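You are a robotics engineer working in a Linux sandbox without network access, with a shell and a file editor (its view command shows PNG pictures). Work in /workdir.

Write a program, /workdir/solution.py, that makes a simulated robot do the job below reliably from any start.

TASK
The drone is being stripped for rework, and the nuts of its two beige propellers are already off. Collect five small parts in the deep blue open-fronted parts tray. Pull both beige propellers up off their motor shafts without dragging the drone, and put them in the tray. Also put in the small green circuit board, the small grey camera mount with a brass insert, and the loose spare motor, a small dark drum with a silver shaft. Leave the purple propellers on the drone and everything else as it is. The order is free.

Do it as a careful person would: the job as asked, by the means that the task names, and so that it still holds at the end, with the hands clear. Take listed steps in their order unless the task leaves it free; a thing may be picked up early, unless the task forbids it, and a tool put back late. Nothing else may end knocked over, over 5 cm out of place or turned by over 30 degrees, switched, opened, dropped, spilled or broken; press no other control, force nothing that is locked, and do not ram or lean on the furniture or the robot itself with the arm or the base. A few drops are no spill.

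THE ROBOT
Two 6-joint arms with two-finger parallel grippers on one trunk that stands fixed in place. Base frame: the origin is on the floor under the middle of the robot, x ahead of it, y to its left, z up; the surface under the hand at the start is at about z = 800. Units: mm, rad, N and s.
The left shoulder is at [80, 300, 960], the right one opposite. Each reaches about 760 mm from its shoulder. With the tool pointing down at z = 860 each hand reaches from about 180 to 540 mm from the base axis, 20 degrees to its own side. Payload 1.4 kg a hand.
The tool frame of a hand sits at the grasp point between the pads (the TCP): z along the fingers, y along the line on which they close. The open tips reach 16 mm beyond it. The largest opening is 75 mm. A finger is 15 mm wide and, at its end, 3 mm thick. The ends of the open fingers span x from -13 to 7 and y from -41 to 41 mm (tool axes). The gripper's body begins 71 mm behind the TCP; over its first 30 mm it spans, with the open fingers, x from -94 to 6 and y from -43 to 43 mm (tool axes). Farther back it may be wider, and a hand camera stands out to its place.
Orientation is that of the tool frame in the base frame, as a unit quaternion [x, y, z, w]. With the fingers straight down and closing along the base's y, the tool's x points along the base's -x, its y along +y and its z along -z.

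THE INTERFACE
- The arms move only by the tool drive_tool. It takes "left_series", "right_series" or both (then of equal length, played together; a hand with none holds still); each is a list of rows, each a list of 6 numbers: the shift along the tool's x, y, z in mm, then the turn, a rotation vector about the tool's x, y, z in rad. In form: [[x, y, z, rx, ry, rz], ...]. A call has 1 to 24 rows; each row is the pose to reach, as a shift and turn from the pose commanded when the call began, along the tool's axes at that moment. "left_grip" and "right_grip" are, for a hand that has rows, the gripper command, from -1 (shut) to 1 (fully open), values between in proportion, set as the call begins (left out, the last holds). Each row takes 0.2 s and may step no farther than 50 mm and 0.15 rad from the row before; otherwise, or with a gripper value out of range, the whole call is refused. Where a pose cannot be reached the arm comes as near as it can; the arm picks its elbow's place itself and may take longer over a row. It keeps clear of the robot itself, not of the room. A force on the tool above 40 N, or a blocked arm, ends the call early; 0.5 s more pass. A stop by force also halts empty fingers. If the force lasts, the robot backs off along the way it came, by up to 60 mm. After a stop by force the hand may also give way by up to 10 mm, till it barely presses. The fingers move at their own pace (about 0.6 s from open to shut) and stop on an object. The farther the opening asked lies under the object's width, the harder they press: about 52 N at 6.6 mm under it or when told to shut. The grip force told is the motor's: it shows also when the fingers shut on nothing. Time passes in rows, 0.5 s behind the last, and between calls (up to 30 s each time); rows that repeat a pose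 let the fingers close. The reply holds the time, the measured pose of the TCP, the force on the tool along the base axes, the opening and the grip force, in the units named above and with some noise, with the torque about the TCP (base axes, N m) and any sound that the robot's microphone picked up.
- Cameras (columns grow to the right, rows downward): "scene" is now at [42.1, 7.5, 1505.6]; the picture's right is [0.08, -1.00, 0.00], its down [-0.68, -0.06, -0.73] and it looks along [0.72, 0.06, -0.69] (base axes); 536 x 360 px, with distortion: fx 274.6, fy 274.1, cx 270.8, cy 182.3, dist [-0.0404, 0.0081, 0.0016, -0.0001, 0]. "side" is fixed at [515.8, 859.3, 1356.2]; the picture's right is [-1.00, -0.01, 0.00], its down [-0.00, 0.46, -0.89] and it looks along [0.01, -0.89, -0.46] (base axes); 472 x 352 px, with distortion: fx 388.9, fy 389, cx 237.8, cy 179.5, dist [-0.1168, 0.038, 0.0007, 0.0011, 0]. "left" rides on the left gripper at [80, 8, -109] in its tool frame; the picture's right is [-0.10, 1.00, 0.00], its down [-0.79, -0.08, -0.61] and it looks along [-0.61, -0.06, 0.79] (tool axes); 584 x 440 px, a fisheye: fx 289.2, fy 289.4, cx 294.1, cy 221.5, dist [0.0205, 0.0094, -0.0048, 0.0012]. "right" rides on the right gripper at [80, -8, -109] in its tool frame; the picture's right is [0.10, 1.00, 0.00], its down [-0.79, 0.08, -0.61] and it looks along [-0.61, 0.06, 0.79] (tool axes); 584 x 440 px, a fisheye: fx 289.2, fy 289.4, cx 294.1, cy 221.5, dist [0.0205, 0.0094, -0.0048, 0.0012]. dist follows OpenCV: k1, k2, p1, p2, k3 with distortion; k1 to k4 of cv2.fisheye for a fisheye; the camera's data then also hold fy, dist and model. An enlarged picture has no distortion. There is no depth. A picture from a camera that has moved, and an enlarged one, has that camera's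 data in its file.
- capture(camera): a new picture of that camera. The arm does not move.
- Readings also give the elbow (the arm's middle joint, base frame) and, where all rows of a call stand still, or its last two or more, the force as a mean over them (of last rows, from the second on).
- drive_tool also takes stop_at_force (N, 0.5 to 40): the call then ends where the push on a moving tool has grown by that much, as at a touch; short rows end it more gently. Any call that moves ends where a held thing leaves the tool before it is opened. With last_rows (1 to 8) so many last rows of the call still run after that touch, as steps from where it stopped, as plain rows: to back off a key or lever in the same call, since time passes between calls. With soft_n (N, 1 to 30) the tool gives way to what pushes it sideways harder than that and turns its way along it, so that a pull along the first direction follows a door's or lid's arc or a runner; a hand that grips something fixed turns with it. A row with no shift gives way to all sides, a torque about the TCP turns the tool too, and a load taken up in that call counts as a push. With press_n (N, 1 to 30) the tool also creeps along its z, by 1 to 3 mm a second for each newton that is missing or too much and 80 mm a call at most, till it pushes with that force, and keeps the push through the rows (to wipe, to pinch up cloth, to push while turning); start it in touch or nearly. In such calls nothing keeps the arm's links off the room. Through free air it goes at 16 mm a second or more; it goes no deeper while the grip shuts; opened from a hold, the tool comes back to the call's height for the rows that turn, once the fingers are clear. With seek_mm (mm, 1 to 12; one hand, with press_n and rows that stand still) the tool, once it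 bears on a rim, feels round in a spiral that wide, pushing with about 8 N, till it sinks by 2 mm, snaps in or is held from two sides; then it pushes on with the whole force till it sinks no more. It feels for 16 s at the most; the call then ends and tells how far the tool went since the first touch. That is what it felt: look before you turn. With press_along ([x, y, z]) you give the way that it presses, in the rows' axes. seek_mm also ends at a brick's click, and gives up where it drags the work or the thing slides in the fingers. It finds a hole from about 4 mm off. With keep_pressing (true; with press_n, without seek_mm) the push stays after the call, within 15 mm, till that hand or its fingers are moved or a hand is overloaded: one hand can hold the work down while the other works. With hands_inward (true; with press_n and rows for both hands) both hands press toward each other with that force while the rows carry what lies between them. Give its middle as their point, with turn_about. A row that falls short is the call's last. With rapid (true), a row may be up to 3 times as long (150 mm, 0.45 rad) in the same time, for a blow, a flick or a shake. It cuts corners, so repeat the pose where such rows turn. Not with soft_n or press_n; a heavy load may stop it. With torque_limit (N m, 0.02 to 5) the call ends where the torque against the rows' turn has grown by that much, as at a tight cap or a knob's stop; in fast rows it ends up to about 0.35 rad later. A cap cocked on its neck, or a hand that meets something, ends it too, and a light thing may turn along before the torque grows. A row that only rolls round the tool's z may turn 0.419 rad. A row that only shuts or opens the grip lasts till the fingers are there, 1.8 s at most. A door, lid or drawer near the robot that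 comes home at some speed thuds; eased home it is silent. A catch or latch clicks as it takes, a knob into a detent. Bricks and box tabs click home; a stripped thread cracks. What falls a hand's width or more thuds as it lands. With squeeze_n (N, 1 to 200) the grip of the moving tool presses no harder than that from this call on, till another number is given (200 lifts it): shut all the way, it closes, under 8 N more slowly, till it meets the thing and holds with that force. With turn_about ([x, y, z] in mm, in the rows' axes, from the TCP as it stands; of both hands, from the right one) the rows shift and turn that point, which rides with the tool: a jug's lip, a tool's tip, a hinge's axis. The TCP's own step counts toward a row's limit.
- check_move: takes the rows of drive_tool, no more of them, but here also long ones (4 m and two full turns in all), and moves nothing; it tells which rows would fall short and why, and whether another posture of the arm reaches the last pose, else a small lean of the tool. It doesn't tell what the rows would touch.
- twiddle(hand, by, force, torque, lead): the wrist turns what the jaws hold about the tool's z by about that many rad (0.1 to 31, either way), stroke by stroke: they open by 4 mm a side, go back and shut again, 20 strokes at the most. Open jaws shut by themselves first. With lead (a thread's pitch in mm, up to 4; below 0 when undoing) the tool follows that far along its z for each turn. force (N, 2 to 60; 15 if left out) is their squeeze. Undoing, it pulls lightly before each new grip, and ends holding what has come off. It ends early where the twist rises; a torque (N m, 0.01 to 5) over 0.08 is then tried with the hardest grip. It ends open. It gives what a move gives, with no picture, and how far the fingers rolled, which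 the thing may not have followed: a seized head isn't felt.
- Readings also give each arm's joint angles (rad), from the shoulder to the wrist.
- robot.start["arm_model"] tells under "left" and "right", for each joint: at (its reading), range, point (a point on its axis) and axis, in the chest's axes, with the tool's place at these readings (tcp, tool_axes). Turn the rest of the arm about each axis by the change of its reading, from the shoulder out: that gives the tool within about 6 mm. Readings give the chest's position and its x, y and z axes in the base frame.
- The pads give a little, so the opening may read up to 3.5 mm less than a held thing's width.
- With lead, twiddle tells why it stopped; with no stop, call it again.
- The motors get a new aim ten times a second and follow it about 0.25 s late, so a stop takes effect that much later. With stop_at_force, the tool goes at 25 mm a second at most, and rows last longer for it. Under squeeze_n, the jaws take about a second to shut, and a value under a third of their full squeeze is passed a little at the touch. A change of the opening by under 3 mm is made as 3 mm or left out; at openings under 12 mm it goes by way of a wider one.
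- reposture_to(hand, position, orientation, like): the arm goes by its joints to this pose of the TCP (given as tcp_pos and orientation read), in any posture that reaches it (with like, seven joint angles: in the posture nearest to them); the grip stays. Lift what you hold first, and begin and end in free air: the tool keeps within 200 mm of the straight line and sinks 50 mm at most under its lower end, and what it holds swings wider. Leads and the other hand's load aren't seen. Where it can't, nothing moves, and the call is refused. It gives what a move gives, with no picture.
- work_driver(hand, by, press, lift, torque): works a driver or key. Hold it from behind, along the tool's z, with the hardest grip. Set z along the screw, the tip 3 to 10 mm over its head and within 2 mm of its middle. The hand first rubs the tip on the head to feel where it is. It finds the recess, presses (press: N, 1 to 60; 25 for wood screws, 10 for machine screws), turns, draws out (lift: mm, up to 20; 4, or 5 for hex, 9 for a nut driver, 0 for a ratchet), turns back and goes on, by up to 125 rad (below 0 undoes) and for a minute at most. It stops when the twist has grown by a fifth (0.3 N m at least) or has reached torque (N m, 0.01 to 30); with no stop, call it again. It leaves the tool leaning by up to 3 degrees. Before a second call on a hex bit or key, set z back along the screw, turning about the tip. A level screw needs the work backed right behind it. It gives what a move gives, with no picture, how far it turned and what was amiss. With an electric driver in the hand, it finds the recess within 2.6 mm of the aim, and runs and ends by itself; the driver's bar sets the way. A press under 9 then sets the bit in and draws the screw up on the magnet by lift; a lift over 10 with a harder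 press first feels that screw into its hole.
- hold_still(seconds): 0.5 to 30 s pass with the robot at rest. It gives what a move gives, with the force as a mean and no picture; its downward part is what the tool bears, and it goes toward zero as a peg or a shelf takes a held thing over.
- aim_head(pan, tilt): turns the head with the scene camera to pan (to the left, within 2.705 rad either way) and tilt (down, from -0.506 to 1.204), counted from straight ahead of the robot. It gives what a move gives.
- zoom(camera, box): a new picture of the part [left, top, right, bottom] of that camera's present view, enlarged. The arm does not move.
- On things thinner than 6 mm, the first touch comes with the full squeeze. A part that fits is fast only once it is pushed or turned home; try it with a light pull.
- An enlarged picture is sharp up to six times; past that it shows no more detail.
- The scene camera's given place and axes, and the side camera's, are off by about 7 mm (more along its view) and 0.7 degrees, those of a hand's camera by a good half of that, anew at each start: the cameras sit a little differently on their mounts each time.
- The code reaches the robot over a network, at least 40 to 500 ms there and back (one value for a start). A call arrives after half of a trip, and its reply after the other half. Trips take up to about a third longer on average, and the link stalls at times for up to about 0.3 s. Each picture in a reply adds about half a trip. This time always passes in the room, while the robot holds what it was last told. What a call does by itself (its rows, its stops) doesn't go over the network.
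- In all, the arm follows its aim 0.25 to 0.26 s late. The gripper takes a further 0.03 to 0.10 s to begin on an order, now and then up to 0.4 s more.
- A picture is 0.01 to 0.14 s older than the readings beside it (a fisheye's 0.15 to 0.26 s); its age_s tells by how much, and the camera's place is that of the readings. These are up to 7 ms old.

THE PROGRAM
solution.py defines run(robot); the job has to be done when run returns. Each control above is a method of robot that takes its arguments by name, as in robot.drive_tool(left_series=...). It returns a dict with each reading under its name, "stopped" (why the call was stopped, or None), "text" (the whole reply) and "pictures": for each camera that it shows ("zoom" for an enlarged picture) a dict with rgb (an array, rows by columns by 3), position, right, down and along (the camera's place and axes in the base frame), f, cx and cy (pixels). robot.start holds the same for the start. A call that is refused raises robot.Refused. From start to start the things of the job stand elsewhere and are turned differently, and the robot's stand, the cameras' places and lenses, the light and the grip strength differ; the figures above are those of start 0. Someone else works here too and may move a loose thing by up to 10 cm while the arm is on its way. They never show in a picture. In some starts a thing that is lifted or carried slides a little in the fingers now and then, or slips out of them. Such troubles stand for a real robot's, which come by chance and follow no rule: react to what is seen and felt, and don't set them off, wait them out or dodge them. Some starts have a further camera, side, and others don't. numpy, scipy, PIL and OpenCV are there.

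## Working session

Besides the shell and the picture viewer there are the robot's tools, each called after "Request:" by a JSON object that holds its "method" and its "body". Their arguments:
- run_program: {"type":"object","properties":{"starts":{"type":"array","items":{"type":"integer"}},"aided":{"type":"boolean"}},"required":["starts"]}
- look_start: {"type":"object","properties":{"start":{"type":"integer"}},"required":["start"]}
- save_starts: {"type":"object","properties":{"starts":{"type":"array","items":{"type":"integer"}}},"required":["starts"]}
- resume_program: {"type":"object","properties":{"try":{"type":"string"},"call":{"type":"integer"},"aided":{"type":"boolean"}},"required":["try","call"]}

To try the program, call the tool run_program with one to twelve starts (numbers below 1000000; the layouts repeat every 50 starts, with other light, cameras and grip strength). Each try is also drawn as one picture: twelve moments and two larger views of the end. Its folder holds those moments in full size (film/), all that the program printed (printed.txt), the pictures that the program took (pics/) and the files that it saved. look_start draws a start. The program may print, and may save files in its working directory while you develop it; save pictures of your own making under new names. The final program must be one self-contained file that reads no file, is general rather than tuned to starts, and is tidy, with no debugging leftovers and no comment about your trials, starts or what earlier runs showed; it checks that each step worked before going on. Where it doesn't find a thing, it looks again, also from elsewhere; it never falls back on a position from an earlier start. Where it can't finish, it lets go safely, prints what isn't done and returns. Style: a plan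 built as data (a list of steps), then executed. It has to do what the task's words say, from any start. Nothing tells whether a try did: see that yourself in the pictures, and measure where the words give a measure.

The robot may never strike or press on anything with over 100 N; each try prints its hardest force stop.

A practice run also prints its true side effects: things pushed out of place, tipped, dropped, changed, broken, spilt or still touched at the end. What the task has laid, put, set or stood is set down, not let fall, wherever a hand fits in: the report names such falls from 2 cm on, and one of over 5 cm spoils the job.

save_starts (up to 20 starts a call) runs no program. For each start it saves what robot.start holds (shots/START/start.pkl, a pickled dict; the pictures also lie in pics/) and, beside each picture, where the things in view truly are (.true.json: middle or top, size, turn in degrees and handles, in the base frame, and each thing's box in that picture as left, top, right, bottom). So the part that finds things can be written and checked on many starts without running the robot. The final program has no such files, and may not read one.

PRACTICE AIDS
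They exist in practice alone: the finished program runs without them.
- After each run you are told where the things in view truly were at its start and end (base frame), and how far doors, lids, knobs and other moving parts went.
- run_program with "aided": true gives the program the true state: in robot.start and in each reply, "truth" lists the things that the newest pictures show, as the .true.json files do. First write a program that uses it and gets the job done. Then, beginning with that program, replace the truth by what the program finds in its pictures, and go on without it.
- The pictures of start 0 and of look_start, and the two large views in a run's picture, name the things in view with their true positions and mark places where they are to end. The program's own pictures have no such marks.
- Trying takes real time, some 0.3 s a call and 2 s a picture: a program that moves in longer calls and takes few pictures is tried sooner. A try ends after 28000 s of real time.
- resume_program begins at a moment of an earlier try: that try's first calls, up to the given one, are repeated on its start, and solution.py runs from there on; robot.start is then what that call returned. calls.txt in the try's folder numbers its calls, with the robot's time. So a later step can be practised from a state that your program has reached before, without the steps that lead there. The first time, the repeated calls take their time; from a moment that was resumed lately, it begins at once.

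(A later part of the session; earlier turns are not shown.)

```bash
cd /workdir; ls; wc -l src/*.py dev/*.py; cat dev/build.sh; cat src/10_base.py src/20_arm.py
```

```text
dev
pics
runs
shots
solution.py
src
src_v1
src_v2
start0
view
   358 src/10_base.py
   208 src/20_arm.py
   222 src/30_see.py
   131 src/40_room.py
   212 src/50_grasp.py
   214 src/60_job.py
   269 src/70_skills.py
    78 src/80_plan.py
    39 dev/cam.py
     9 dev/edit.py
    30 dev/ex1.py
    26 dev/ex2.py
    25 dev/ex3.py
    18 dev/ex4.py
    61 dev/ex5.py
    20 dev/ex6.py
    13 dev/ex7.py
    49 dev/explore_head.py
    29 dev/fric.py
     9 dev/g_edge.py
    19 dev/g_face.py
    14 dev/g_hub.py
    13 dev/grid.py
    35 dev/kin.py
     8 dev/layouts.py
    30 dev/lib.py
    48 dev/log.py
    23 dev/mkck.py
     8 dev/mont.py
    13 dev/r1.py
    32 dev/r2.py
    32 dev/r3.py
    47 dev/reg.py
    21 dev/replay.py
    16 dev/summ.py
    19 dev/t1.py
    10 dev/t10.py
     4 dev/t11.py
    22 dev/t12.py
    19 dev/t13.py
    12 dev/t14.py
    11 dev/t15.py
    18 dev/t16.py
     4 dev/t17.py
     4 dev/t18.py
    22 dev/t19.py
    15 dev/t2.py
    10 dev/t20.py
    13 dev/t21.py
     3 dev/t22.py
    24 dev/t23.py
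    28 dev/t24.py
    22 dev/t3.py
    13 dev/t4.py
    26 dev/t5.py
    11 dev/t6.py
    23 dev/t7.py
    17 dev/t8.py
    13 dev/t9.py
    18 dev/views.py
  2760 total
#!/bin/bash
# build.sh [checkpoint [extra.py]]
cd /workdir; cat src/[1-8]*.py $2 dev/log.py > solution.py
[ -n "$1" ] && echo "RESUME='/workdir/$1'" >> solution.py
python3 -c "import ast;ast.parse(open('solution.py').read())"
"""Collect two beige propellers, a circuit board, a camera mount and a spare motor in the blue tray.

All places are kept in the frame of the head camera's map of the bench. A hand camera's picture is
matched against that map to tell where the hand truly is, since the motors' readings are off.
Units are mm, rad and N.
"""
import collections
import contextlib
import copy
import functools
import itertools
import re
from dataclasses import dataclass, replace

import cv2
import numpy as np
from scipy.optimize import least_squares, minimize
from scipy.spatial.distance import cdist
from scipy.spatial.transform import Rotation

BENCH, FELT, FELT_SPECKLE = 800.0, 805.0, 0.035
UP = np.array([0.0, 0.0, 1.0])
FULL_OPENING = 75.0
WORK_AREA = (200, 900), (-500, 700)
rad = np.radians


class Trouble(Exception):
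    """A step did not work; the plan may look again and retry it."""


# ---------------------------------------------------------------- geometry

def unit(v):
    return np.asarray(v, float) / np.linalg.norm(v)


def heading(angle):
    return np.array([np.cos(angle), np.sin(angle), 0.0])


def wrap(angle, period=2 * np.pi):
    return (angle + period / 2) % period - period / 2


def turn(vector):
    return cv2.Rodrigues(np.asarray(vector, float))[0]


def turn_of(matrix):
    return Rotation.from_matrix(matrix).as_rotvec()


def tool_axes(yaw, lean=0.0, side_lean=0.0):
    """Fingers down with the camera behind them, leaning toward yaw and then to the side."""
    return turn(yaw * UP) @ turn([0, -lean, 0]) @ turn([side_lean, 0, 0]) @ np.diag([-1.0, 1.0, -1.0])


@dataclass
class Pose:
    p: np.ndarray
    R: np.ndarray

    def __matmul__(self, other):
        return Pose(self.p + self.R @ other.p, self.R @ other.R)

    def inverse(self):
        return Pose(-self.R.T @ self.p, self.R.T)

    def carry(self, points):
        return np.asarray(points, float) @ self.R.T + self.p

    def local(self, points):
        return (np.asarray(points, float) - self.p) @ self.R

    def hits(self, rays, z):
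        """Where rays, given along the pose's own axes, meet a level."""
        rays = rays @ self.R.T
        return self.p + rays * ((z - self.p[2]) / rays[..., 2:])

    def shifted(self, shift):
        return Pose(self.p + shift, self.R)

    def nudged(self, twist):
        """Shifted and turned (about its own origin) along the base axes."""
        return Pose(self.p + twist[:3], turn(twist[3:]) @ self.R)

    def twist_to(self, other):
        return np.r_[other.p - self.p, turn_of(other.R @ self.R.T)]

    def line_to(self, other, step=40.0, angle=0.12):
        twist = self.twist_to(other)
        count = int(max(1, np.ceil(np.linalg.norm(twist[:3]) / step), np.ceil(np.linalg.norm(twist[3:]) / angle)))
        return [self.nudged(twist * (i + 1) / count) for i in range(count)]


def thinned(start, poses, step=36.0, angle=0.12):
    """Rows that follow a path, each as long as a row may well be."""
    fine = [pose for a, b in zip([start] + poses, poses) for pose in a.line_to(b, step / 5, angle / 5)]
    rows = [start]
    for pose, following in zip(fine, fine[1:]):
        twist = rows[-1].twist_to(following)
        if np.linalg.norm(twist[:3]) > step or np.linalg.norm(twist[3:]) > angle:
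            rows.append(pose)
    return rows[1:] + [fine[-1]]


# ---------------------------------------------------------------- pictures

class View:
    """A picture with its lens and its camera's pose."""

    def __init__(self, picture):
        self.rgb = np.asarray(picture["rgb"])
        self.height, self.width = self.rgb.shape[:2]
        u, _, vt = np.linalg.svd(np.array([picture["right"], picture["down"], picture["along"]], float).T)
        self.pose = Pose(np.array(picture["position"], float), u @ vt)
        self.focal = np.array([picture["f"], picture.get("fy", picture["f"])])
        self.middle = np.array([picture["cx"], picture["cy"]])
        self.dist = np.array(picture.get("dist", np.zeros(5)), float)
        self.fisheye = picture.get("model") == "fisheye"
        self.usable = np.ones((self.height, self.width), bool)
        if self.fisheye:
            rows, columns = np.mgrid[:self.height, :self.width]
            self.usable = np.hypot(columns - self.middle[0], rows - self.middle[1]) < 1.08 * self.focal[0]

    def placed(self, pose):
        view = copy.copy(self)
        view.pose = pose
        return view

    def reduced(self, width):
        view, scale = copy.copy(self), width / self.width
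        view.rgb = cv2.resize(self.rgb, None, fx=scale, fy=scale, interpolation=cv2.INTER_AREA)
        view.height, view.width = view.rgb.shape[:2]
        view.usable = cv2.resize(self.usable.astype(np.float32), (view.width, view.height), interpolation=cv2.INTER_AREA) > 0.99
        view.focal, view.middle = self.focal * scale, (self.middle + 0.5) * scale - 0.5
        return view

    def _fisheye_gain(self, angle):
        k, a2 = self.dist, np.minimum(angle * angle, 2.5)
        return 1 + a2 * (k[0] + a2 * (k[1] + a2 * (k[2] + a2 * k[3])))

    def _project(self, local):
        x, y, z, k = local[..., 0], local[..., 1], local[..., 2], self.dist
        if self.fisheye:
            r = np.maximum(np.hypot(x, y), 1e-9)
            angle = np.arctan2(r, z)
            gain = angle * self._fisheye_gain(angle) / r
            a, b = x * gain, y * gain
        else:
            z = np.maximum(z, 1e-3)
            x, y = x / z, y / z
            r2 = np.minimum(x * x + y * y, 4.0)
            gain = 1 + r2 * (k[0] + r2 * (k[1] + r2 * k[4]))
            a = x * gain + 2 * k[2] * x * y + k[3] * (r2 + 2 * x * x)
            b = y * gain + k[2] * (r2 + 2 * y * y) + 2 * k[3] * x * y
        return np.stack([a, b], -1) * self.focal + self.middle

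    def pixels(self, points):
        return self._project(self.pose.local(points))

    def local_rays(self, pixels):
        m = (np.asarray(pixels, float) - self.middle) / self.focal
        if self.fisheye:
            angle = r = np.maximum(np.linalg.norm(m, axis=-1, keepdims=True), 1e-9)
            for _ in range(6):
                angle = r / self._fisheye_gain(angle)
            return np.concatenate([m / r * np.sin(angle), np.cos(angle)], -1)
        rays = np.concatenate([m, np.ones_like(m[..., :1])], -1)
        for _ in range(6):
            rays[..., :2] += (pixels - self._project(rays)) / self.focal
        return rays / np.linalg.norm(rays, axis=-1, keepdims=True)

    def on_level(self, pixels, z):
        return self.pose.hits(self.local_rays(pixels), z)

    def sample(self, image, points):
        """The image's values where a 2D array of points shows, and which of them are in sight."""
        uv = np.clip(self.pixels(points), -10, 5000).astype(np.float32)
        seen = cv2.remap(self.usable.astype(np.float32), uv[..., 0], uv[..., 1], cv2.INTER_LINEAR) > 0.99
        return cv2.remap(image.astype(np.float32), uv[..., 0], uv[..., 1], cv2.INTER_LINEAR), seen


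def level_grid(x_range, y_range, z, cell):
    x, y = np.meshgrid(np.arange(*x_range, cell), np.arange(*y_range, cell), indexing="ij")
    return np.stack([x, y, np.full_like(x, z)], -1).astype(float)


def blur(image, sigma):
    return cv2.GaussianBlur(image.astype(np.float32), (0, 0), sigma)


def top_view(rgb, grid, eye, seen=None):
    """Colours over a level grid, as the picture of a camera at eye that looks straight down."""
    cell, corner = grid[1, 0, 0] - grid[0, 0, 0], grid[-1, -1]
    view = View({"rgb": np.clip(rgb, 0, 255).astype(np.uint8)[::-1, ::-1].copy(), "position": eye,
                 "right": [0, -1, 0], "down": [-1, 0, 0], "along": [0, 0, -1], "f": (eye[2] - corner[2]) / cell,
                 "cx": (corner[1] - eye[1]) / cell, "cy": (corner[0] - eye[0]) / cell})
    if seen is not None:
        view.usable = seen[::-1, ::-1].copy()
    return view


class Head:
    """The head camera. It stays as it is aimed, so that all its pictures share one frame."""

    CELL = 0.8

    def __init__(self, robot, pan, tilt):
        self.robot = robot
        robot.aim_head(pan=pan, tilt=tilt)
        self.twist = np.zeros(6)
        self.wide = self.capture()

    def mend(self, twist):
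        self.twist = twist
        self.wide = self.capture()

    def _view(self, picture):
        view = View(picture)
        return view.placed(view.pose.nudged(self.twist))

    def capture(self):
        return self._view(self.robot.capture(camera="scene")["pictures"]["scene"])

    def zoom(self, points):
        """An enlarged picture that takes in these points."""
        size = np.array([self.wide.width, self.wide.height], float)
        pixels = np.clip(self.wide.pixels(points).reshape(-1, 2), 0, size)
        half = size / 2 * np.clip((np.ptp(pixels, axis=0) / size).max(), 1 / 6, 1)
        middle = np.clip((pixels.min(0) + pixels.max(0)) / 2, half, size - half)
        reply = self.robot.zoom(camera="scene", box=np.r_[middle - half, middle + half].tolist())
        return self._view(reply["pictures"]["zoom"])

    def survey(self):
        """Enlarged pictures of the whole bench, joined to one as if the camera looked straight down."""
        wide = self.wide = self.capture()
        grid = level_grid(*WORK_AREA, BENCH, self.CELL)
        rough, _ = wide.sample(wide.rgb, grid)
        total, weights = np.zeros_like(rough), np.zeros(grid.shape[:2], np.float32)
        for tile in (tile for band in np.array_split(grid, 2) for tile in np.array_split(band, 4, axis=1)):
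            view = self.zoom(tile[::10, ::10])
            rgb, seen = view.sample(view.rgb, grid)
            weight = np.minimum(cv2.distanceTransform(seen.astype(np.uint8), cv2.DIST_L2, 3), 40) ** 2
            gain = (rough[seen].mean(0) + 1) / (rgb[seen].mean(0) + 1) if seen.any() else 1
            total += rgb * gain * weight[..., None]
            weights += weight
        return top_view((total + 1e-3 * rough) / (weights[..., None] + 1e-3), grid, wide.pose.p)


@dataclass
class Fix:
    """A camera's pose, the information matrix of its fit, and the matched rays and bench points."""
    pose: Pose
    information: np.ndarray
    rays: np.ndarray
    points: np.ndarray


def true_seat(eye, fixes, ends, length):
    """The twist that mends the head camera's height and tilt, from hand-camera fixes and a known length."""
    def misfit(x):
        mended = eye.nudged(np.r_[0, 0, x[:3], 0])
        a, b = mended.hits(eye.local(ends), ends[0][2])
        misses = [(fix.pose.nudged(twist).hits(fix.rays, fix.points[:, 2:])
                   - mended.hits(eye.local(fix.points), fix.points[:, 2:]))[:, :2].ravel()
                  for fix, twist in zip(fixes, x[3:].reshape(-1, 6))]
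        return np.concatenate([[20 * (np.linalg.norm(a - b) - length), x[0] / 15, x[1] / 0.012, x[2] / 0.012]] + misses)

    scale = [1, 0.002, 0.002] + [1, 1, 1, 0.005, 0.005, 0.005] * len(fixes)
    return np.r_[0, 0, least_squares(misfit, np.zeros(len(scale)), x_scale=scale).x[:3], 0]


class BenchMap:
    """The bench top's mottling seen from straight above; tells where a hand camera really is."""

    CELL, PATCH = 1.5, 14

    def __init__(self, survey):
        self.grid = level_grid(*WORK_AREA, BENCH, self.CELL)
        light = np.log(survey.rgb.mean(-1) + 12)
        speckle, _ = survey.sample(blur(abs(blur(light, 1.0) - blur(light, 3.0)), 6.0), self.grid)
        self.grid[speckle > FELT_SPECKLE, 2] = FELT
        self.texture, self.known = self._flatten(survey)

    def _flatten(self, view, window=np.s_[:, :]):
        grid = self.grid[window]
        grey, seen = view.sample(blur(np.log(view.rgb.mean(-1) + 12), 0.7), grid)
        blue, _ = view.sample(blueness(view.rgb), grid)
        seen &= blue < 0.1
        fine, coarse = (blur(grey * seen, s) / (blur(seen, s) + 1e-6) for s in (1.0, 6.0))
        return (np.tanh((fine - coarse) / 0.08) * seen).astype(np.float32), seen

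    def _matches(self, view, reach):
        """Bench points as the view places them, and where the map has the same patches."""
        h, height = self.PATCH, view.pose.p[2] - BENCH
        near = np.linalg.norm(self.grid[..., :2] - view.pose.p[:2], axis=-1) < 3.2 * height + 60
        if height < 15 or not near.any():
            return np.zeros((0, 3)), np.zeros((0, 3))
        rows, columns = np.flatnonzero(near.any(1)), np.flatnonzero(near.any(0))
        window = np.s_[rows[0]:rows[-1] + 1, columns[0]:columns[-1] + 1]
        texture, seen = self._flatten(view, window)
        grid, padded = self.grid[window], np.pad(self.texture[window], reach)
        whole = cv2.erode((seen & (self.known & near)[window]).astype(np.uint8), np.ones((2 * h + 1, 2 * h + 1)),
                          borderValue=0)
        stride = int(np.clip(np.sqrt(whole.sum() / 500), 5, 16))
        here, there = [], []
        for i, j in np.argwhere(whole[::stride, ::stride]) * stride:
            score = cv2.matchTemplate(padded[i - h:i + h + 2 * reach + 1, j - h:j + h + 2 * reach + 1],
                                      texture[i - h:i + h + 1, j - h:j + h + 1], cv2.TM_CCOEFF_NORMED)
            _, best, _, (b, a) = cv2.minMaxLoc(score)
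            if best > 0.55 and 0 < a < 2 * reach and 0 < b < 2 * reach:
                shift = [a + peak_offset(score[a - 1:a + 2, b]) - reach, b + peak_offset(score[a, b - 1:b + 2]) - reach, 0]
                here.append(grid[i, j])
                there.append(grid[i, j] + self.CELL * np.array(shift))
        return np.array(here), np.array(there)

    def locate(self, view, reach=28):
        """Where the camera truly is, or None."""
        guess, twist = view.pose, np.zeros(6)
        for reach, tolerance in ((reach, 4.0), (6, 2.0), (3, 1.2)):
            here, there = self._matches(view, reach)
            if len(here) < 25:
                return None
            _, agree = cv2.findHomography(here[:, :2], there[:, :2], cv2.RANSAC, tolerance)
            agree = agree.ravel() > 0
            if agree.sum() < 20:
                return None
            rays, there = view.local_rays(view.pixels(here[agree])), there[agree]

            def misfit(twist):
                return np.r_[(guess.nudged(twist).hits(rays, there[:, 2:]) - there)[:, :2].ravel(), twist[:3] / 15, twist[3:] / 0.1]

            fit = least_squares(misfit, twist, loss="soft_l1", f_scale=0.7, x_scale=[1, 1, 1, 0.01, 0.01, 0.01])
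            twist = fit.x
            view = view.placed(guess.nudged(twist))
        if agree.sum() < 0.25 * len(agree) or np.linalg.norm(twist[:3]) > 45 or np.linalg.norm(twist[3:]) > 0.2:
            return None
        return Fix(view.pose, fit.jac.T @ fit.jac / 4.0, rays, there)


def peak_offset(three):
    return 0.5 * (three[0] - three[2]) / min(three[0] - 2 * three[1] + three[2], -1e-6)


def blueness(rgb):
    """1 on the tray and the work mat, which can both be moved."""
    r, _, b = np.moveaxis(blur(rgb, 1.5), -1, 0)
    return ((b - r > 0.4 * b) & (b - r > 20)).astype(np.float32)


def tray_colour(rgb):
    """1 where a pixel has the tray's deep blue, as opposed to the work mat's sky blue."""
    r, g, b = np.moveaxis(blur(rgb, 0.7), -1, 0)
    return ((b - r > 0.27 * b) & (b - r > 12) & (g - r < 0.44 * (b - r)) & (g - r > 0.02 * (b - r))).astype(np.float32)


# ---------------------------------------------------------------- the arms

UPPER_ARM, FOREARM, WRIST_LINK, ELBOW_BEND = 264.0, 252.24, 74.0, 0.2402
WRIST_TO_TCP = np.array([44.0, 0.0, 166.3])
JOINT_LOW = np.array([-2.4, -1.45, 0.62, -1.49, -1.45, -2.0])
JOINT_HIGH = np.array([2.4, 2.0, 2.95, 1.49, 1.45, 2.0])
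FINGER_CORNER = np.array([6.5, 0.0, 15.5])
FRICTION_LAG, SHOULDER_LAG = np.array([3, 7, 6, 5, 4, 3]) / 1000, np.array([0, 7.5, 0, 0, 0, 0]) / 1000


class Arm:
    """One arm. Poses are true ones, in the map's frame, unless their name says 'read'."""

    def __init__(self, robot, side):
        self.robot, self.side = robot, side
        self.sign = 1.0 if side == "left" else -1.0
        self.root = np.array(robot.start["chest position"]) + [60.0, 300.0 * self.sign, 0.0]
        self.reply = robot.start
        self.commanded = self.read_pose()
        self.camera = self.commanded.inverse() @ View(robot.start["pictures"][side]).pose
        # Joint offsets (6) and the map's shift and turn (6), tracked by a Kalman filter.
        self.errors = np.zeros(12)
        self.covariance = np.diag(np.r_[rad([1.0, 1.0, 1.5, 3.0, 3.0, 3.0]), [10.0] * 3, [0.01] * 3] ** 2)
        self.sag = np.zeros(6)
        self.partner, self.located, self.pops = None, False, 0

    # -- kinematics

    def links(self, q):
        """The tool's pose, and a point and the direction of each joint's axis."""
        R, p = np.eye(3), self.root.copy()
        points, axes = [], []
        offsets = ([0, 0, 0], [20, 0, 0], [0, 0, UPPER_ARM], [-60, 0, 245], [0, 0, WRIST_LINK], [0, 0, 0])
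        for angle, offset, axis in zip(q, offsets, np.eye(3)[[2, 1, 1, 1, 0, 2]]):
            p = p + R @ offset
            points.append(p)
            axes.append(R @ axis)
            R = R @ turn(axis * angle)
        return Pose(p + R @ WRIST_TO_TCP, R), np.array(points), np.array(axes)

    def joints(self, read):
        """Joint angles for a read pose; the elbow's goes below its limit where the pose is too far."""
        wrist = read.p - read.R @ WRIST_TO_TCP - self.root
        yaw = np.arctan2(wrist[1], wrist[0])
        m = turn(-yaw * UP) @ read.R
        pitch = wrap(np.arctan2(m[0, 2], m[2, 2]) - np.pi * 0.75) + np.pi * 0.75
        r = np.hypot(wrist[0], wrist[1]) - 20 - WRIST_LINK * np.sin(pitch)
        z = wrist[2] - WRIST_LINK * np.cos(pitch)
        bend = np.arccos(np.clip((r * r + z * z - UPPER_ARM ** 2 - FOREARM ** 2) / (2 * UPPER_ARM * FOREARM), -1, 1))
        shoulder = np.arctan2(r, z) - np.arctan2(FOREARM * np.sin(bend), UPPER_ARM + FOREARM * np.cos(bend))
        elbow = bend + ELBOW_BEND
        return np.array([yaw, shoulder, elbow, pitch - shoulder - elbow,
                         -np.arcsin(np.clip(m[1, 2], -1, 1)), np.arctan2(m[1, 0], m[1, 1])])

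    def _error_matrix(self, read):
        _, points, axes = self.links(self.joints(read))
        return np.hstack([np.vstack([np.cross(axes, read.p - points).T, axes.T]), np.eye(6)])

    def as_true(self, read):
        return read.nudged(self._error_matrix(read) @ self.errors)

    def as_read(self, pose):
        read = pose
        for _ in range(3):
            read = pose.nudged(-self._error_matrix(read) @ self.errors)
        return read

    def slack(self, read):
        """How far the nearest joint is from its limit; below zero the pose is out of reach."""
        q = self.joints(read)
        return min((q - JOINT_LOW).min(), (JOINT_HIGH - q).min())

    # -- readings

    def read_pose(self):
        return Pose(np.array(self.reply[self.side + "_tcp_pos"]),
                    Rotation.from_quat(self.reply[self.side + "_orientation"]).as_matrix())

    def pose(self):
        return self.as_true(self.read_pose())

    def opening(self):
        return self.reply[self.side + "_gripper_width"]

    # -- moving

    def drive(self, reads, opening=None, **options):
        """Run through read poses, skipping one or two that are out of reach; raises Trouble at a refusal or a stop."""
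        if opening is not None:
            options[self.side + "_grip"] = float(np.clip(2 * opening / FULL_OPENING - 1, -1, 1))
        shorts = 0
        while reads:
            steps = [self.commanded.inverse() @ read for read in reads[:24]]
            options[self.side + "_series"] = [np.r_[s.p, turn_of(s.R)].tolist() for s in steps]
            try:
                self.reply = self.partner.reply = self.robot.drive_tool(**options)
            except self.robot.Refused as refusal:
                raise Trouble(f"a move was refused: {refusal}") from None
            self.pops += "pop" in str(self.reply.get("heard"))
            short = re.search(r"out of reach[^\n]*?row (\d+)", self.reply["text"])
            done = int(short[1]) if short else len(steps)
            self.commanded = self.read_pose() if short or self.reply["stopped"] else reads[done - 1]
            shorts += bool(short)
            if self.reply["stopped"] or shorts > 2:
                raise Trouble(self.reply["stopped"] or f"the {self.side} arm cannot go that way")
            reads = reads[done:]
            if short and reads:
                reads = self.commanded.line_to(reads[0]) + reads[1:]

    def push_by(self, shift, step=4.0):
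        """Shift the aim, keeping whatever lead it has over the soft joints."""
        self.drive(self.commanded.line_to(self.commanded.shifted(shift), step))

    def glide(self, reads, step=14.0, touching=False):
        """Pass through read poses in straight lines, aiming ahead of each joint by what friction makes it trail."""
        if not reads:
            raise Trouble(f"the {self.side} hand cannot reach that far")
        path, rows = [self.read_pose()], [self.commanded]
        for read in reads:
            path += path[-1].line_to(read, step, 0.08)
        q = np.array([self.joints(read) for read in path])
        lags = (FRICTION_LAG + SHOULDER_LAG * q[1:, 1:2].clip(0)) * np.tanh(np.diff(q, axis=0) / 0.0015)
        for aim in np.clip(q[1:] + self.sag + lags, JOINT_LOW, JOINT_HIGH):
            rows += rows[-1].line_to(self.links(aim)[0])
        self.drive(rows[1:])
        miss = np.linalg.norm(self.read_pose().p - reads[-1].p)
        dbg("glide", self.side, len(rows) - 1, touching, self.read_pose().p - reads[-1].p, (q[-1] - self.joints(self.read_pose())) * 1e3, self.sag * 1e3)  # dev
        if not touching and miss > 25:
            raise Trouble(f"something holds the {self.side} hand back")
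        if not touching and miss < 12:
            self.sag = np.clip(self.sag + 0.3 * (q[-1] - self.joints(self.read_pose())), -0.02, 0.02)

    def settle(self, pose, within=2.0):
        """Bring the hand to rest at the pose."""
        for _ in range(3):
            if np.linalg.norm(self.pose().p - pose.p) > within:
                self.glide([self.as_read(pose)], 6.0)

    def lean_on(self, pose, depth):
        """Lower the hand slowly toward a depth under the pose, so that it rests lightly on what is there."""
        self.glide([self.as_read(pose.shifted(-depth * UP))], 4.0, touching=True)

    def grip(self, opening, squeeze=200.0, rows=5):
        with contextlib.suppress(Trouble):
            self.drive([self.commanded] * rows, opening, squeeze_n=float(squeeze))
        return self.opening()

    # -- the hand camera

    def look(self, load=None):
        return self.own_view(self.robot.capture(camera=self.side)["pictures"][self.side], load)

    def own_view(self, picture, load=None):
        """A picture of this hand's camera, placed where the hand is, with the hand and its load masked."""
        view = View(picture)
        own, half = view.placed(self.camera), self.opening() / 2
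        finger = [(x, y, z) for x, z, thick in ((8, 17, 3), (-6, 17, 3), (8, -12, 9), (8, -58, 34), (8, -73, 34), (-97, -58, 34))
                  for y in (half - 1, half + thick)]
        body = [(x, y, z) for x, z in ((9, -62), (9, -95), (-15, -150), (-97, -62)) for y in (-46, 0, 46)]
        mask = np.zeros(view.usable.shape, np.uint8)
        for points in (np.array(finger), np.array(finger) * [1, -1, 1], body):
            cv2.fillConvexPoly(mask, cv2.convexHull(own.pixels(points).astype(np.int32)), 1)
        for pixel in () if load is None else own.pixels(load[:, :3]).astype(int):
            cv2.circle(mask, pixel.tolist(), 14, 1, -1)
        view.usable = view.usable & (cv2.dilate(mask, np.ones((7, 7))) == 0)
        return view.placed(self.pose() @ self.camera)

    def calibrate_camera(self):
        """Find the camera's true seat on the hand from the open fingertips, dark before a light wall."""
        view = View(self.robot.capture(camera=self.side)["pictures"][self.side])
        self.camera = self.read_pose().inverse() @ view.pose
        own, rays = view.placed(self.camera), []
        half = self.opening() / 2 + 1.9
        for side in (-1, 1):
            u, v = own.pixels(FINGER_CORNER + [0, side * half, 0]).astype(int)
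            patch = cv2.resize(view.rgb[v - 30:v + 40, u - 35:u + 35].max(-1), None, fx=4, fy=4,
                               interpolation=cv2.INTER_CUBIC)
            light, dark = np.percentile(patch, [70, 2])
            _, labels, stats, _ = cv2.connectedComponentsWithStats((patch < 0.55 * light + 0.45 * dark).astype(np.uint8))
            finger = np.bincount(labels[-1], minlength=2)[1:].argmax() + 1
            if light < 1.8 * dark or len(stats) < 2 or not 8 < stats[finger, cv2.CC_STAT_TOP] < 230:
                return False
            rows, columns = np.nonzero(labels == finger)
            tip = np.array([columns[rows <= rows.min() + 3].mean(), rows.min()])
            rays.append(self.camera.R @ own.local_rays((tip + 0.5) / 4 - 0.5 + [u - 35, v - 30]))
        ranges = np.linalg.lstsq(np.array([-rays[0], rays[1]]).T, [0, 2 * half, 0], rcond=None)[0]
        left, right = rays[0] * ranges[0], rays[1] * ranges[1]
        seat = FINGER_CORNER - (left + right) / 2
        if np.linalg.norm(right - left - [0, 2 * half, 0]) > 3.5 or np.linalg.norm(seat - self.camera.p) > 24:
            return False
        self.camera = Pose(seat, self.camera.R)
        return True

    def correct(self, fix):
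        """Take in a measured pose of the hand camera."""
        read, seen = self.read_pose(), fix.pose @ self.camera.inverse()
        lever = np.eye(6)
        lever[:3, 3:] = np.cross(np.eye(3), seen.p - fix.pose.p).T
        noise = lever @ np.linalg.inv(fix.information) @ lever.T
        noise += np.diag(np.r_[[0.01 * max(seen.p[2] - BENCH, 30)] * 3, [0.003] * 3] ** 2)
        self.covariance += np.diag(np.r_[[0.002] * 3, [0.006] * 3, [1.0] * 3, [0.002] * 3] ** 2)
        H = self._error_matrix(read)
        gain = self.covariance @ H.T @ np.linalg.inv(H @ self.covariance @ H.T + noise)
        self.errors += gain @ (read.twist_to(seen) - H @ self.errors)
        self.covariance -= gain @ H @ self.covariance
        self.located = True
```

```bash
cd /workdir; cat src/50_grasp.py src/60_job.py
```

```text
# ---------------------------------------------------------------- choosing grips and places

@dataclass
class Part:
    """A kind of part: its finder and least score, its shape as points, and its grips as (point, heading, width)."""
    find: object
    least: float
    period: float
    shape: np.ndarray
    grips: list
    grip_height: float
    spares: tuple = (30, 18)
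    squeeze: float = 30.0
    width_tolerance: float = 7.0
    aim_tolerance: float = 5.0


def slab(length, width, low, high):
    return np.array([(x, y, z) for x in spaced(-length / 2, length / 2, 8) for y in spaced(-width / 2, width / 2, 8)
                     for z in (low, high)])


def drum(radius, low, high):
    return np.vstack([r * RING[::3] + z * UP for r in (radius / 2, radius) for z in (low, high)])


QUARTERS, CENTRE = np.arange(4) * np.pi / 2, np.zeros(3)
BLADES = np.vstack([(slab(56, 12, 1.5, 5.5) + [37, 0, 0]) @ turn(a * UP).T for a in THIRDS])
PARTS = {
    "board": Part(find_boards, 0.0, np.pi / 2, slab(36, 36, 0, 3), [(CENTRE, a, 36.0) for a in QUARTERS], 3.0),
    "mount": Part(find_mounts, 0.7, np.pi, np.vstack([slab(44, 32, 0, 4), drum(6, 4, 20)]),
                  [(CENTRE, a, width) for a, width in zip(QUARTERS, (32.0, 44.0) * 2)], 4.0),
    "motor": Part(find_motors, 0.9, 1e-9, np.vstack([drum(DRUM_RADIUS, 0, DRUM_HEIGHT), drum(2.5, DRUM_HEIGHT, 33)]),
                  [(CENTRE, a, 28.0) for a in rad(np.arange(0, 360, 15))], DRUM_HEIGHT),
    "propeller": Part(find_propellers, 0.0, 2 * np.pi / 3, np.vstack([drum(6.5, 0, HUB_HEIGHT), BLADES]),
                      [(6 * heading(a), a, 13.0) for a in THIRDS], 5.0,
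                      spares=(40, 32), squeeze=20.0, width_tolerance=2.6, aim_tolerance=2.5),
}
PAD = np.array([(x, 0.0, z) for z in np.arange(16.0, -8, -1) for x in np.arange(z - 21, 7.1)])
HOVER, BLADE_OPENING, BLADE_APPROACH = 90.0, 20.0, 23.0


@dataclass
class Grip:
    """The hand's pose on a thing, the thing's width there, and the opening to come and go with."""
    pose: Pose
    width: float
    opening: float
    score: float


def load_of(thing, pose):
    """A thing's shape in the frame of a hand that takes it at this pose."""
    return as_balls(pose.local(thing.pose.carry(PARTS[thing.kind].shape)))


def outline_box(thing):
    shape = PARTS[thing.kind].shape
    low, high = shape.min(0), shape.max(0)
    return box(thing, (low[0], high[0]), (low[1], high[1]), thing.p[2] + high[2])


def column(arm, pose, heights):
    """Read poses straight above a pose, leaned where the reach asks for it; or None."""
    reads = [reachable(arm, pose.shifted(UP * height)) for height in heights]
    return None if any(read is None for read in reads) else reads


def top_grip(arm, thing, room):
    """The best grip from above with the fingertips on the bench; or None."""
    part, best = PARTS[thing.kind], None
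    for (point, angle, width), lean in itertools.product(part.grips, rad(np.arange(-14, 43, 7))):
        R = tool_axes(thing.yaw + angle, lean)
        pad = PAD @ R.T
        tip = pad[:, 2].min()
        middle = pad[pad[:, 2] < tip + part.grip_height].mean(0)
        pose = Pose(thing.pose.carry(point) - [middle[0], middle[1], tip], R)
        slack = arm.slack(arm.as_read(pose))
        reads = column(arm, pose, (0, 30, 60, HOVER)) if slack > 0.1 else None
        if not reads:
            continue
        seen = room.in_sight((arm.as_true(reads[-1]) @ arm.camera).p, thing.p + 20 * RING[::6])
        for spare in part.spares:
            gap = min(room.clearance(arm, read, width + spare) for read in reads)
            score = min(gap, 16) + spare / 6 - 20 * abs(lean) + 20 * min(slack, 0.4) - width / 6 + 8 * seen
            if gap > 3 and (best is None or score > best.score):
                best = Grip(pose, width, width + spare, score)
    return best


def blade_grip(arm, propeller, room, drone):
    """The hand's pose to take a mounted propeller by the two faces of a blade, from its high edge; or None.

    Where room is short, the fingers may lie a little askew of the blade.
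    """
    def cost(radius, askew, steeper, sweep):
        return 0.4 * (42 - radius) + 25 * abs(askew) + 40 * abs(steeper) + 6 * abs(sweep)

    best, best_score = None, -np.inf
    options = itertools.product((42, 35), rad([0, -10 * arm.sign]), rad([0, -6, 6]), rad(np.arange(-37.5, 46, 7.5)))
    for radius, askew, steeper, sweep in sorted(options, key=lambda option: cost(*option)):
        if best_score > 20 - cost(radius, askew, steeper, sweep):
            break
        for angle, flip in itertools.product(propeller.yaw + THIRDS, (1, -1)):
            blade, pitch = heading(angle + askew), BLADE_PITCH + steeper
            chord = -heading(angle + askew + arm.sign * np.pi / 2) * np.cos(pitch) - UP * np.sin(pitch)
            y, z = flip * np.cross(chord, blade), np.cos(sweep) * chord - np.sin(sweep) * blade
            R = np.array([np.cross(y, z), y, z]).T
            pose = Pose(propeller.p + radius * heading(angle) + UP * (HUB_HEIGHT / 2 + 1.5) - R @ [-1, 0, 5], R)
            if arm.slack(pose) < -0.2:
                continue
            reads = [arm.as_read(pose.shifted(shift)) for shift in (0, -BLADE_APPROACH * z, 30 * UP, 40 * UP - BLADE_APPROACH * z)]
            slack = min(map(arm.slack, reads))
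            if slack > 0.02 and min(drone.clearance(arm, read, BLADE_OPENING) for read in reads) > 0:
                gap = min(room.clearance(arm, read, BLADE_OPENING) for read in reads)
                score = min(gap, 16) + 20 * min(slack, 0.2) - cost(radius, askew, steeper, sweep)
                if gap > -8 and score > best_score:
                    best, best_score = pose, score
    return best


class Heap:
    """The heights of what lies in the tray, over the tray's own x and y."""

    CELL = 2.0

    def __init__(self):
        self.heights = np.full((161, 161), TRAY_FLOOR, np.float32)

    def _cells(self, points):
        cells = np.clip(np.round(points[..., :2] / self.CELL).astype(int) + 80, 0, 160)
        return cells[..., 0], cells[..., 1]

    def under(self, points):
        return self.heights[self._cells(points)]

    def add(self, points):
        tops = np.zeros_like(self.heights)
        np.maximum.at(tops, self._cells(points), points[:, 2])
        self.heights = np.maximum(self.heights, cv2.dilate(tops, disc(3)))


def tray_place(arm, load, level, opening, tray, heap, room, outward):
    """Where in the tray to let a load go, as the hand's pose in the tray's frame; or None.

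    level is the load's own up in the hand's frame; outward rates places away from the tray's front half.
    """
    spots = level_grid((-96, 97), (-48, 49), 0, 8.0).reshape(-1, 1, 3)
    walls = Room(tray_boxes(Thing("tray", UP * BENCH)))
    walls.boxes = walls.boxes[1:]
    ends, rest = hand_shape(round(opening), arm.sign)
    balls, options = np.vstack([load, ends, rest]), []
    for half, yaw, lean, side in itertools.product((0, np.pi), rad([-14, 0, 14]), rad([-24, -12, 0, 12, 24]), rad([-14, 0, 14])):
        R = tool_axes(half + yaw, lean, side)
        points = balls[:, :3] @ R.T + spots
        low = points[:, :len(load) + len(ends)]
        lift = (heap.under(low) - low[..., 2]).max(1)
        points[..., 2] += lift[:, None]
        fall = points[:, :len(load), 2].mean(1) - TRAY_FLOOR - np.mean((load[:, :3] @ level) - (load[:, :3] @ level).min())
        flat = np.c_[points.reshape(-1, 3) + UP * BENCH, np.tile(balls[:, 3], len(spots))]
        gap = walls.gaps(flat).reshape(len(spots), -1).min(1)
        middle = points[:, :len(load)].mean(1)
        score = np.minimum(gap, 13) - 0.35 * fall - 4 * abs(side) - 25 * (1 - (R @ level)[2]) + outward(middle)
        options += [(score[i], gap[i], Pose(spots[i, 0] + UP * lift[i], R)) for i in np.flatnonzero(gap > 6)]
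    for _, gap, place in sorted(options, key=lambda option: -option[0]):
        pose = tray.pose @ place
        reads = column(arm, pose, np.arange(0, TRAY_HEIGHT + 30, 12)) if arm.slack(arm.as_read(pose)) > 0.05 else None
        if reads and all(room.clearance(arm, read, opening, load) > min(gap, 13) - 3 for read in reads):
            return place
    return None


def press_pose(arm, seat, room, drone):
    """Shut fingertips on a bare motor's top, just before its shaft, coming as steeply as the reach allows; or None."""
    best, best_score = None, -np.inf
    for pitch, swing, roll in itertools.product(rad(np.arange(45, 19, -5)), rad([0, -15, 15]), (np.pi / 2, -np.pi / 2)):
        toward = np.arctan2(*(seat - arm.root)[1::-1]) + swing
        R = tool_axes(toward, np.pi / 2 - pitch) @ turn(roll * UP)
        pose = Pose(seat - 8 * heading(toward) + 1.5 * UP - R @ [1, 0, 16], R)
        reads = [arm.as_read(pose.shifted(UP * height)) for height in (-15, 30, 0)]
        if min(map(arm.slack, reads)) > 0.03 and drone.clearance(arm, reads[1], 0) > 8:
            gap = min(room.clearance(arm, read, 0) for read in reads[1:])
            score = min(gap, 28) + 30 * pitch - 12 * abs(swing)
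            if gap > 0 and score > best_score:
                best, best_score = pose, score
    return best


def bench_place(arm, held, spots, room):
    """The hand's pose to set a load down on one of the spots, the best first, about as level as it was; or None."""
    middle, ends = held.load[:, :3].mean(0), hand_shape(round(held.width), arm.sign)[0]
    level = Rotation.align_vectors([UP], [held.level])[0].as_matrix()
    steeper = np.cross(level[:, 2], -UP)
    steeper = steeper / max(np.linalg.norm(steeper), 0.1)
    for spot in spots:
        best = None
        for yaw, tilt in itertools.product(rad(np.arange(0, 360, 15)), rad([0, 8, 13, 18])):
            R = turn(yaw * UP) @ turn(steeper * tilt) @ level
            lowest = (np.vstack([held.load, ends])[:, :3] @ R[2]).min()
            pose = Pose(np.r_[(spot - R @ middle)[:2], BENCH - lowest], R)
            reads = [arm.as_read(pose.shifted(shift)) for shift in (0, 60 * UP, -30 * R[:, 2])]
            slack = min(map(arm.slack, reads))
            if slack > 0.05:
                gap = min(room.clearance(arm, read, held.width + 14, held.load) for read in reads)
                score = min(gap, 16) - 30 * tilt + 10 * min(slack, 0.4)
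                if gap > 9 and (best is None or score > best[0]):
                    best = score, pose
        if best:
            return best[1]
    return None


# ---------------------------------------------------------------- what is known, and getting about

PARKED = {"left": [0.7, -0.4, 1.55, 0.5, 0.5, 0.0], "right": [0.0, -0.4, 1.55, 0.5, -0.25, 0.0]}
HEAD_AIMS = ((0.12, 0.95), (0.0, 0.88), (0.25, 1.0))
WANTED = {"mount": 1, "motor": 1, "board": 1, "propeller": 2}
EMPTY = 0.2


@dataclass
class Held:
    """A thing in a hand: its shape and its own up in the hand's frame, and its width between the fingers."""
    kind: str
    load: np.ndarray
    level: np.ndarray
    width: float
    by_blade: bool = False


class Job:
    def __init__(self, robot):
        self.robot = robot
        self.left, self.right = self.arms = Arm(robot, "left"), Arm(robot, "right")
        self.left.partner, self.right.partner = self.right, self.left
        self.first_views = [arm.own_view(robot.start["pictures"][arm.side]) for arm in self.arms]
        self.head = self.map = self.tray = self.drone = self.blue = None
        self.mappings, self.tray_doubts = 0, 0
        self.mounted, self.loosened, self.resisted = {}, set(), set()
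        self.loose, self.unseen, self.held, self.slipped = [], [], {}, {}
        self.heap, self.placed = Heap(), collections.Counter()

    def room(self, arm, without=None, drone=True):
        boxes = [outline_box(thing) for thing in self.loose + list(self.mounted.values()) if thing is not without]
        boxes += (tray_boxes(self.tray) if self.tray else []) + (drone_boxes(self.drone) if self.drone and drone else [])
        return Room(boxes, whole_arm(arm.partner, arm.partner.read_pose(), arm.partner.opening()))

    def stowed(self, kind):
        """How many parts of a kind were put in the tray and have not been seen outside it since."""
        outside = self.loose + list(self.mounted.values()) + list(self.held.values())
        return min(self.placed[kind], WANTED[kind] - sum(thing.kind == kind for thing in outside))

    def seat(self, side):
        """Where the propeller on that side rests on its motor."""
        return self.drone.pose.carry([0, getattr(self, side).sign * MOTOR_SPACING / 2, 0])

    def in_tray(self, point, margin=0.0):
        return (abs(self.tray.pose.local(point)[:2]) < np.array([TRAY_LENGTH, TRAY_WIDTH]) / 2 + margin).all()

    def check_held(self, arm):
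        held = self.held.get(arm.side)
        if held and arm.opening() < EMPTY:
            del self.held[arm.side]
            self.slipped[held.kind] = arm.pose().p
            raise Trouble(f"the {held.kind} slipped from the fingers")

    # -- moving

    def travel(self, arm, goal, opening=None):
        """Through free air to a read pose, ending at rest."""
        held = self.held.get(arm.side)
        way = goal and free_way(arm, goal, self.room(arm), max(arm.opening(), opening or 0), held and held.load)
        if not way:
            raise Trouble(f"no free way for the {arm.side} arm")
        arm.drive(way + way[-1:] * 2, opening)
        self.check_held(arm)

    def rise(self, arm):
        """Straight up, to above the tray's rim."""
        pose = arm.pose()
        heights = np.arange(15, BENCH + TRAY_HEIGHT + 70 - pose.p[2], 15)
        reads = [read for read in (reachable(arm, pose.shifted(UP * height), rad(45)) for height in heights) if read]
        if reads:
            arm.drive(thinned(arm.commanded, reads))

    def fold(self, arm):
        goal = arm.links(PARKED[arm.side])[0]
        if np.linalg.norm(arm.commanded.p - goal.p) > 15:
            self.travel(arm, goal)

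    def park(self, arm):
        """Fold an arm out of the way; where the other one bars it, that one goes first."""
        try:
            self.fold(arm)
        except Trouble:
            self.fold(arm.partner)
            self.fold(arm)

    # -- looking

    def look(self, arm):
        """A hand camera's picture, which also tells where the hand truly is."""
        held = self.held.get(arm.side)
        view = arm.look(held and held.load)
        fix = self.map.locate(view, 28 if arm.located else 45)
        if fix:
            p0 = arm.pose()  # dev
            arm.correct(fix)
            dbg("fix", arm.side, p0.twist_to(arm.pose()) * [1, 1, 1, 57, 57, 57], len(fix.rays))  # dev
        else:  # dev
            dbg("nofix", arm.side)  # dev
        return view.placed(arm.pose() @ arm.camera)

    def parts_in(self, view, area, kind):
        """Parts of a kind that lie on the bench before the drone."""
        part = PARTS[kind]
        found = [thing for thing in part.find(view, area)
                 if thing.score > part.least and not self.in_tray(thing.p) and self.drone.pose.local(thing.p)[0] < -40]
        mounts = [thing for thing in self.loose if thing.kind == "mount" and kind == "motor"]
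        return [thing for thing in found if all(np.linalg.norm(thing.p - mount.p) > 28 for mount in mounts)]

    def look_for(self, arm, thing):
        """The thing as a hand's camera sees it now. Missing it is trouble, unless the head has since seen it there again."""
        view = self.look(arm)
        seen = min(self.parts_in(view, around(thing.p, 160), thing.kind), key=lambda t: np.linalg.norm(t.p - thing.p), default=None)
        dbg("seen", thing.kind, seen and (seen.p - thing.p, round(np.degrees(wrap(seen.yaw - thing.yaw, PARTS[thing.kind].period))), round(float(seen.score), 2)))  # dev
        if seen:
            return replace(seen, yaw=thing.yaw + wrap(seen.yaw - thing.yaw, PARTS[thing.kind].period))
        if any(np.linalg.norm(place - thing.p) < 12 for place in self.unseen):
            return thing
        if not self.room(arm, thing).in_sight(view.pose.p, thing.p + 20 * RING[::6]):
            return thing
        self.unseen.append(thing.p)
        raise Trouble(f"the {thing.kind} is not where it was")

    def survey(self):
        """With both arms out of the way, find the tray, the drone's propellers and the loose parts."""
        for arm in self.arms:
            self.park(arm)
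        self.take_stock(self.head.survey())

    def take_stock(self, view):
        tray = find_tray(view)
        if not tray:
            raise Trouble("the tray is not to be seen")
        self.tray, self.blue = tray, cv2.dilate(tray_colour(self.head.wide.rgb), disc(3)) > 0
        if self.loosened:
            self.mounted = {side: thing for side in ("left", "right")
                            for thing in find_propellers(view, around(self.seat(side), 70), MOUNTED_LEVEL)
                            if np.linalg.norm(thing.p - self.seat(side)) < 14}
        else:
            self.mounted = dict(zip(("left", "right"), front_propellers(view)))
            self.drone = drone_at(self.mounted["left"].p, self.mounted["right"].p)
        self.loose = []
        for kind in WANTED:
            self.loose += self.parts_in(view, WORK_AREA, kind)
        dbg("survey", self.tray.p, np.degrees(self.tray.yaw).round(), round(self.tray.score, 2), *[(t.kind, t.p, round(np.degrees(t.yaw)), round(float(t.score), 2)) for t in self.loose + list(self.mounted.values())])  # dev

    def tray_moved(self):
        """Whether the head camera sees the tray's blue beside where the last survey had it."""
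        view = self.head.capture()
        near = cv2.dilate(tray_outline(view, self.tray), disc(30)) > 0
        beside = (tray_colour(view.rgb) > 0) & near & ~self.blue
        dbg("blue beside", cv2.morphologyEx(beside.astype(np.uint8), cv2.MORPH_OPEN, disc(1)).sum())  # dev
        return cv2.morphologyEx(beside.astype(np.uint8), cv2.MORPH_OPEN, disc(1)).sum() > 70


def front_propellers(view):
    """The left and the right one of two beige propellers that stand a motor spacing apart."""
    found = find_propellers(view, ((480, 880), (-420, 320)), MOUNTED_LEVEL)
    pairs = [(a, b) for a, b in itertools.permutations(found, 2) if abs(a.p[1] - b.p[1] - MOTOR_SPACING) < 20
             and abs(np.linalg.norm(a.p - b.p) - MOTOR_SPACING) < 14]
    if not pairs:
        raise Trouble("the drone's beige propellers are not to be seen")
    return min(pairs, key=lambda pair: pair[0].p[0] + pair[1].p[0])


def drone_at(left, right):
    x, y, _ = left - right
    return Thing("drone", (left + right) / 2, np.arctan2(y, x) - np.pi / 2)


def get_bearings(job):
    """Raise the arms, seat the cameras, map the bench and find the things."""
    for arm in job.arms:
        job.rise(arm)
        job.park(arm)
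        arm.calibrate_camera()
        dbg("camera", arm.camera.p)  # dev
    job.head = Head(job.robot, *HEAD_AIMS[job.mappings % len(HEAD_AIMS)])
    job.mappings += 1
    view = job.head.survey()
    rough = BenchMap(view)
    fixes = [fix for fix in (rough.locate(first, 40) for first in job.first_views) if fix]
    hubs = np.array([propeller.p + UP * HUB_HEIGHT / 2 for propeller in front_propellers(view)])
    job.head.mend(true_seat(view.pose, fixes, hubs, MOTOR_SPACING))
    view = view.placed(view.pose.nudged(job.head.twist))
    dbg("seat", len(fixes), job.head.twist * [1, 1, 1, 57, 57, 57])  # dev
    job.take_stock(view)
    job.map = BenchMap(view)


def recover(job):
    """Get both hands clear, keeping what they hold, and take a fresh look."""
    for arm in job.arms:
        with contextlib.suppress(Trouble):
            job.check_held(arm)
        job.rise(arm)
    if job.map:
        job.survey()


def search(job, kind):
    """Look along the bench with the hands' cameras, which see behind what hides a part from the head."""
    for y in (150, 330, 510, -50, -250):
        arm = job.left if y > 0 else job.right
        job.park(arm.partner)
        spot = np.array([job.drone.p[0] - 280, y, BENCH + TRAY_HEIGHT + 50])
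        with contextlib.suppress(Trouble):
            job.travel(arm, reachable(arm, Pose(spot, tool_axes(np.arctan2(*(spot - arm.root)[1::-1])))), FULL_OPENING)
            found = job.parts_in(job.look(arm), around(spot + [80, 0, 0], 240), kind)
            if found:
                job.loose += found
                return
```

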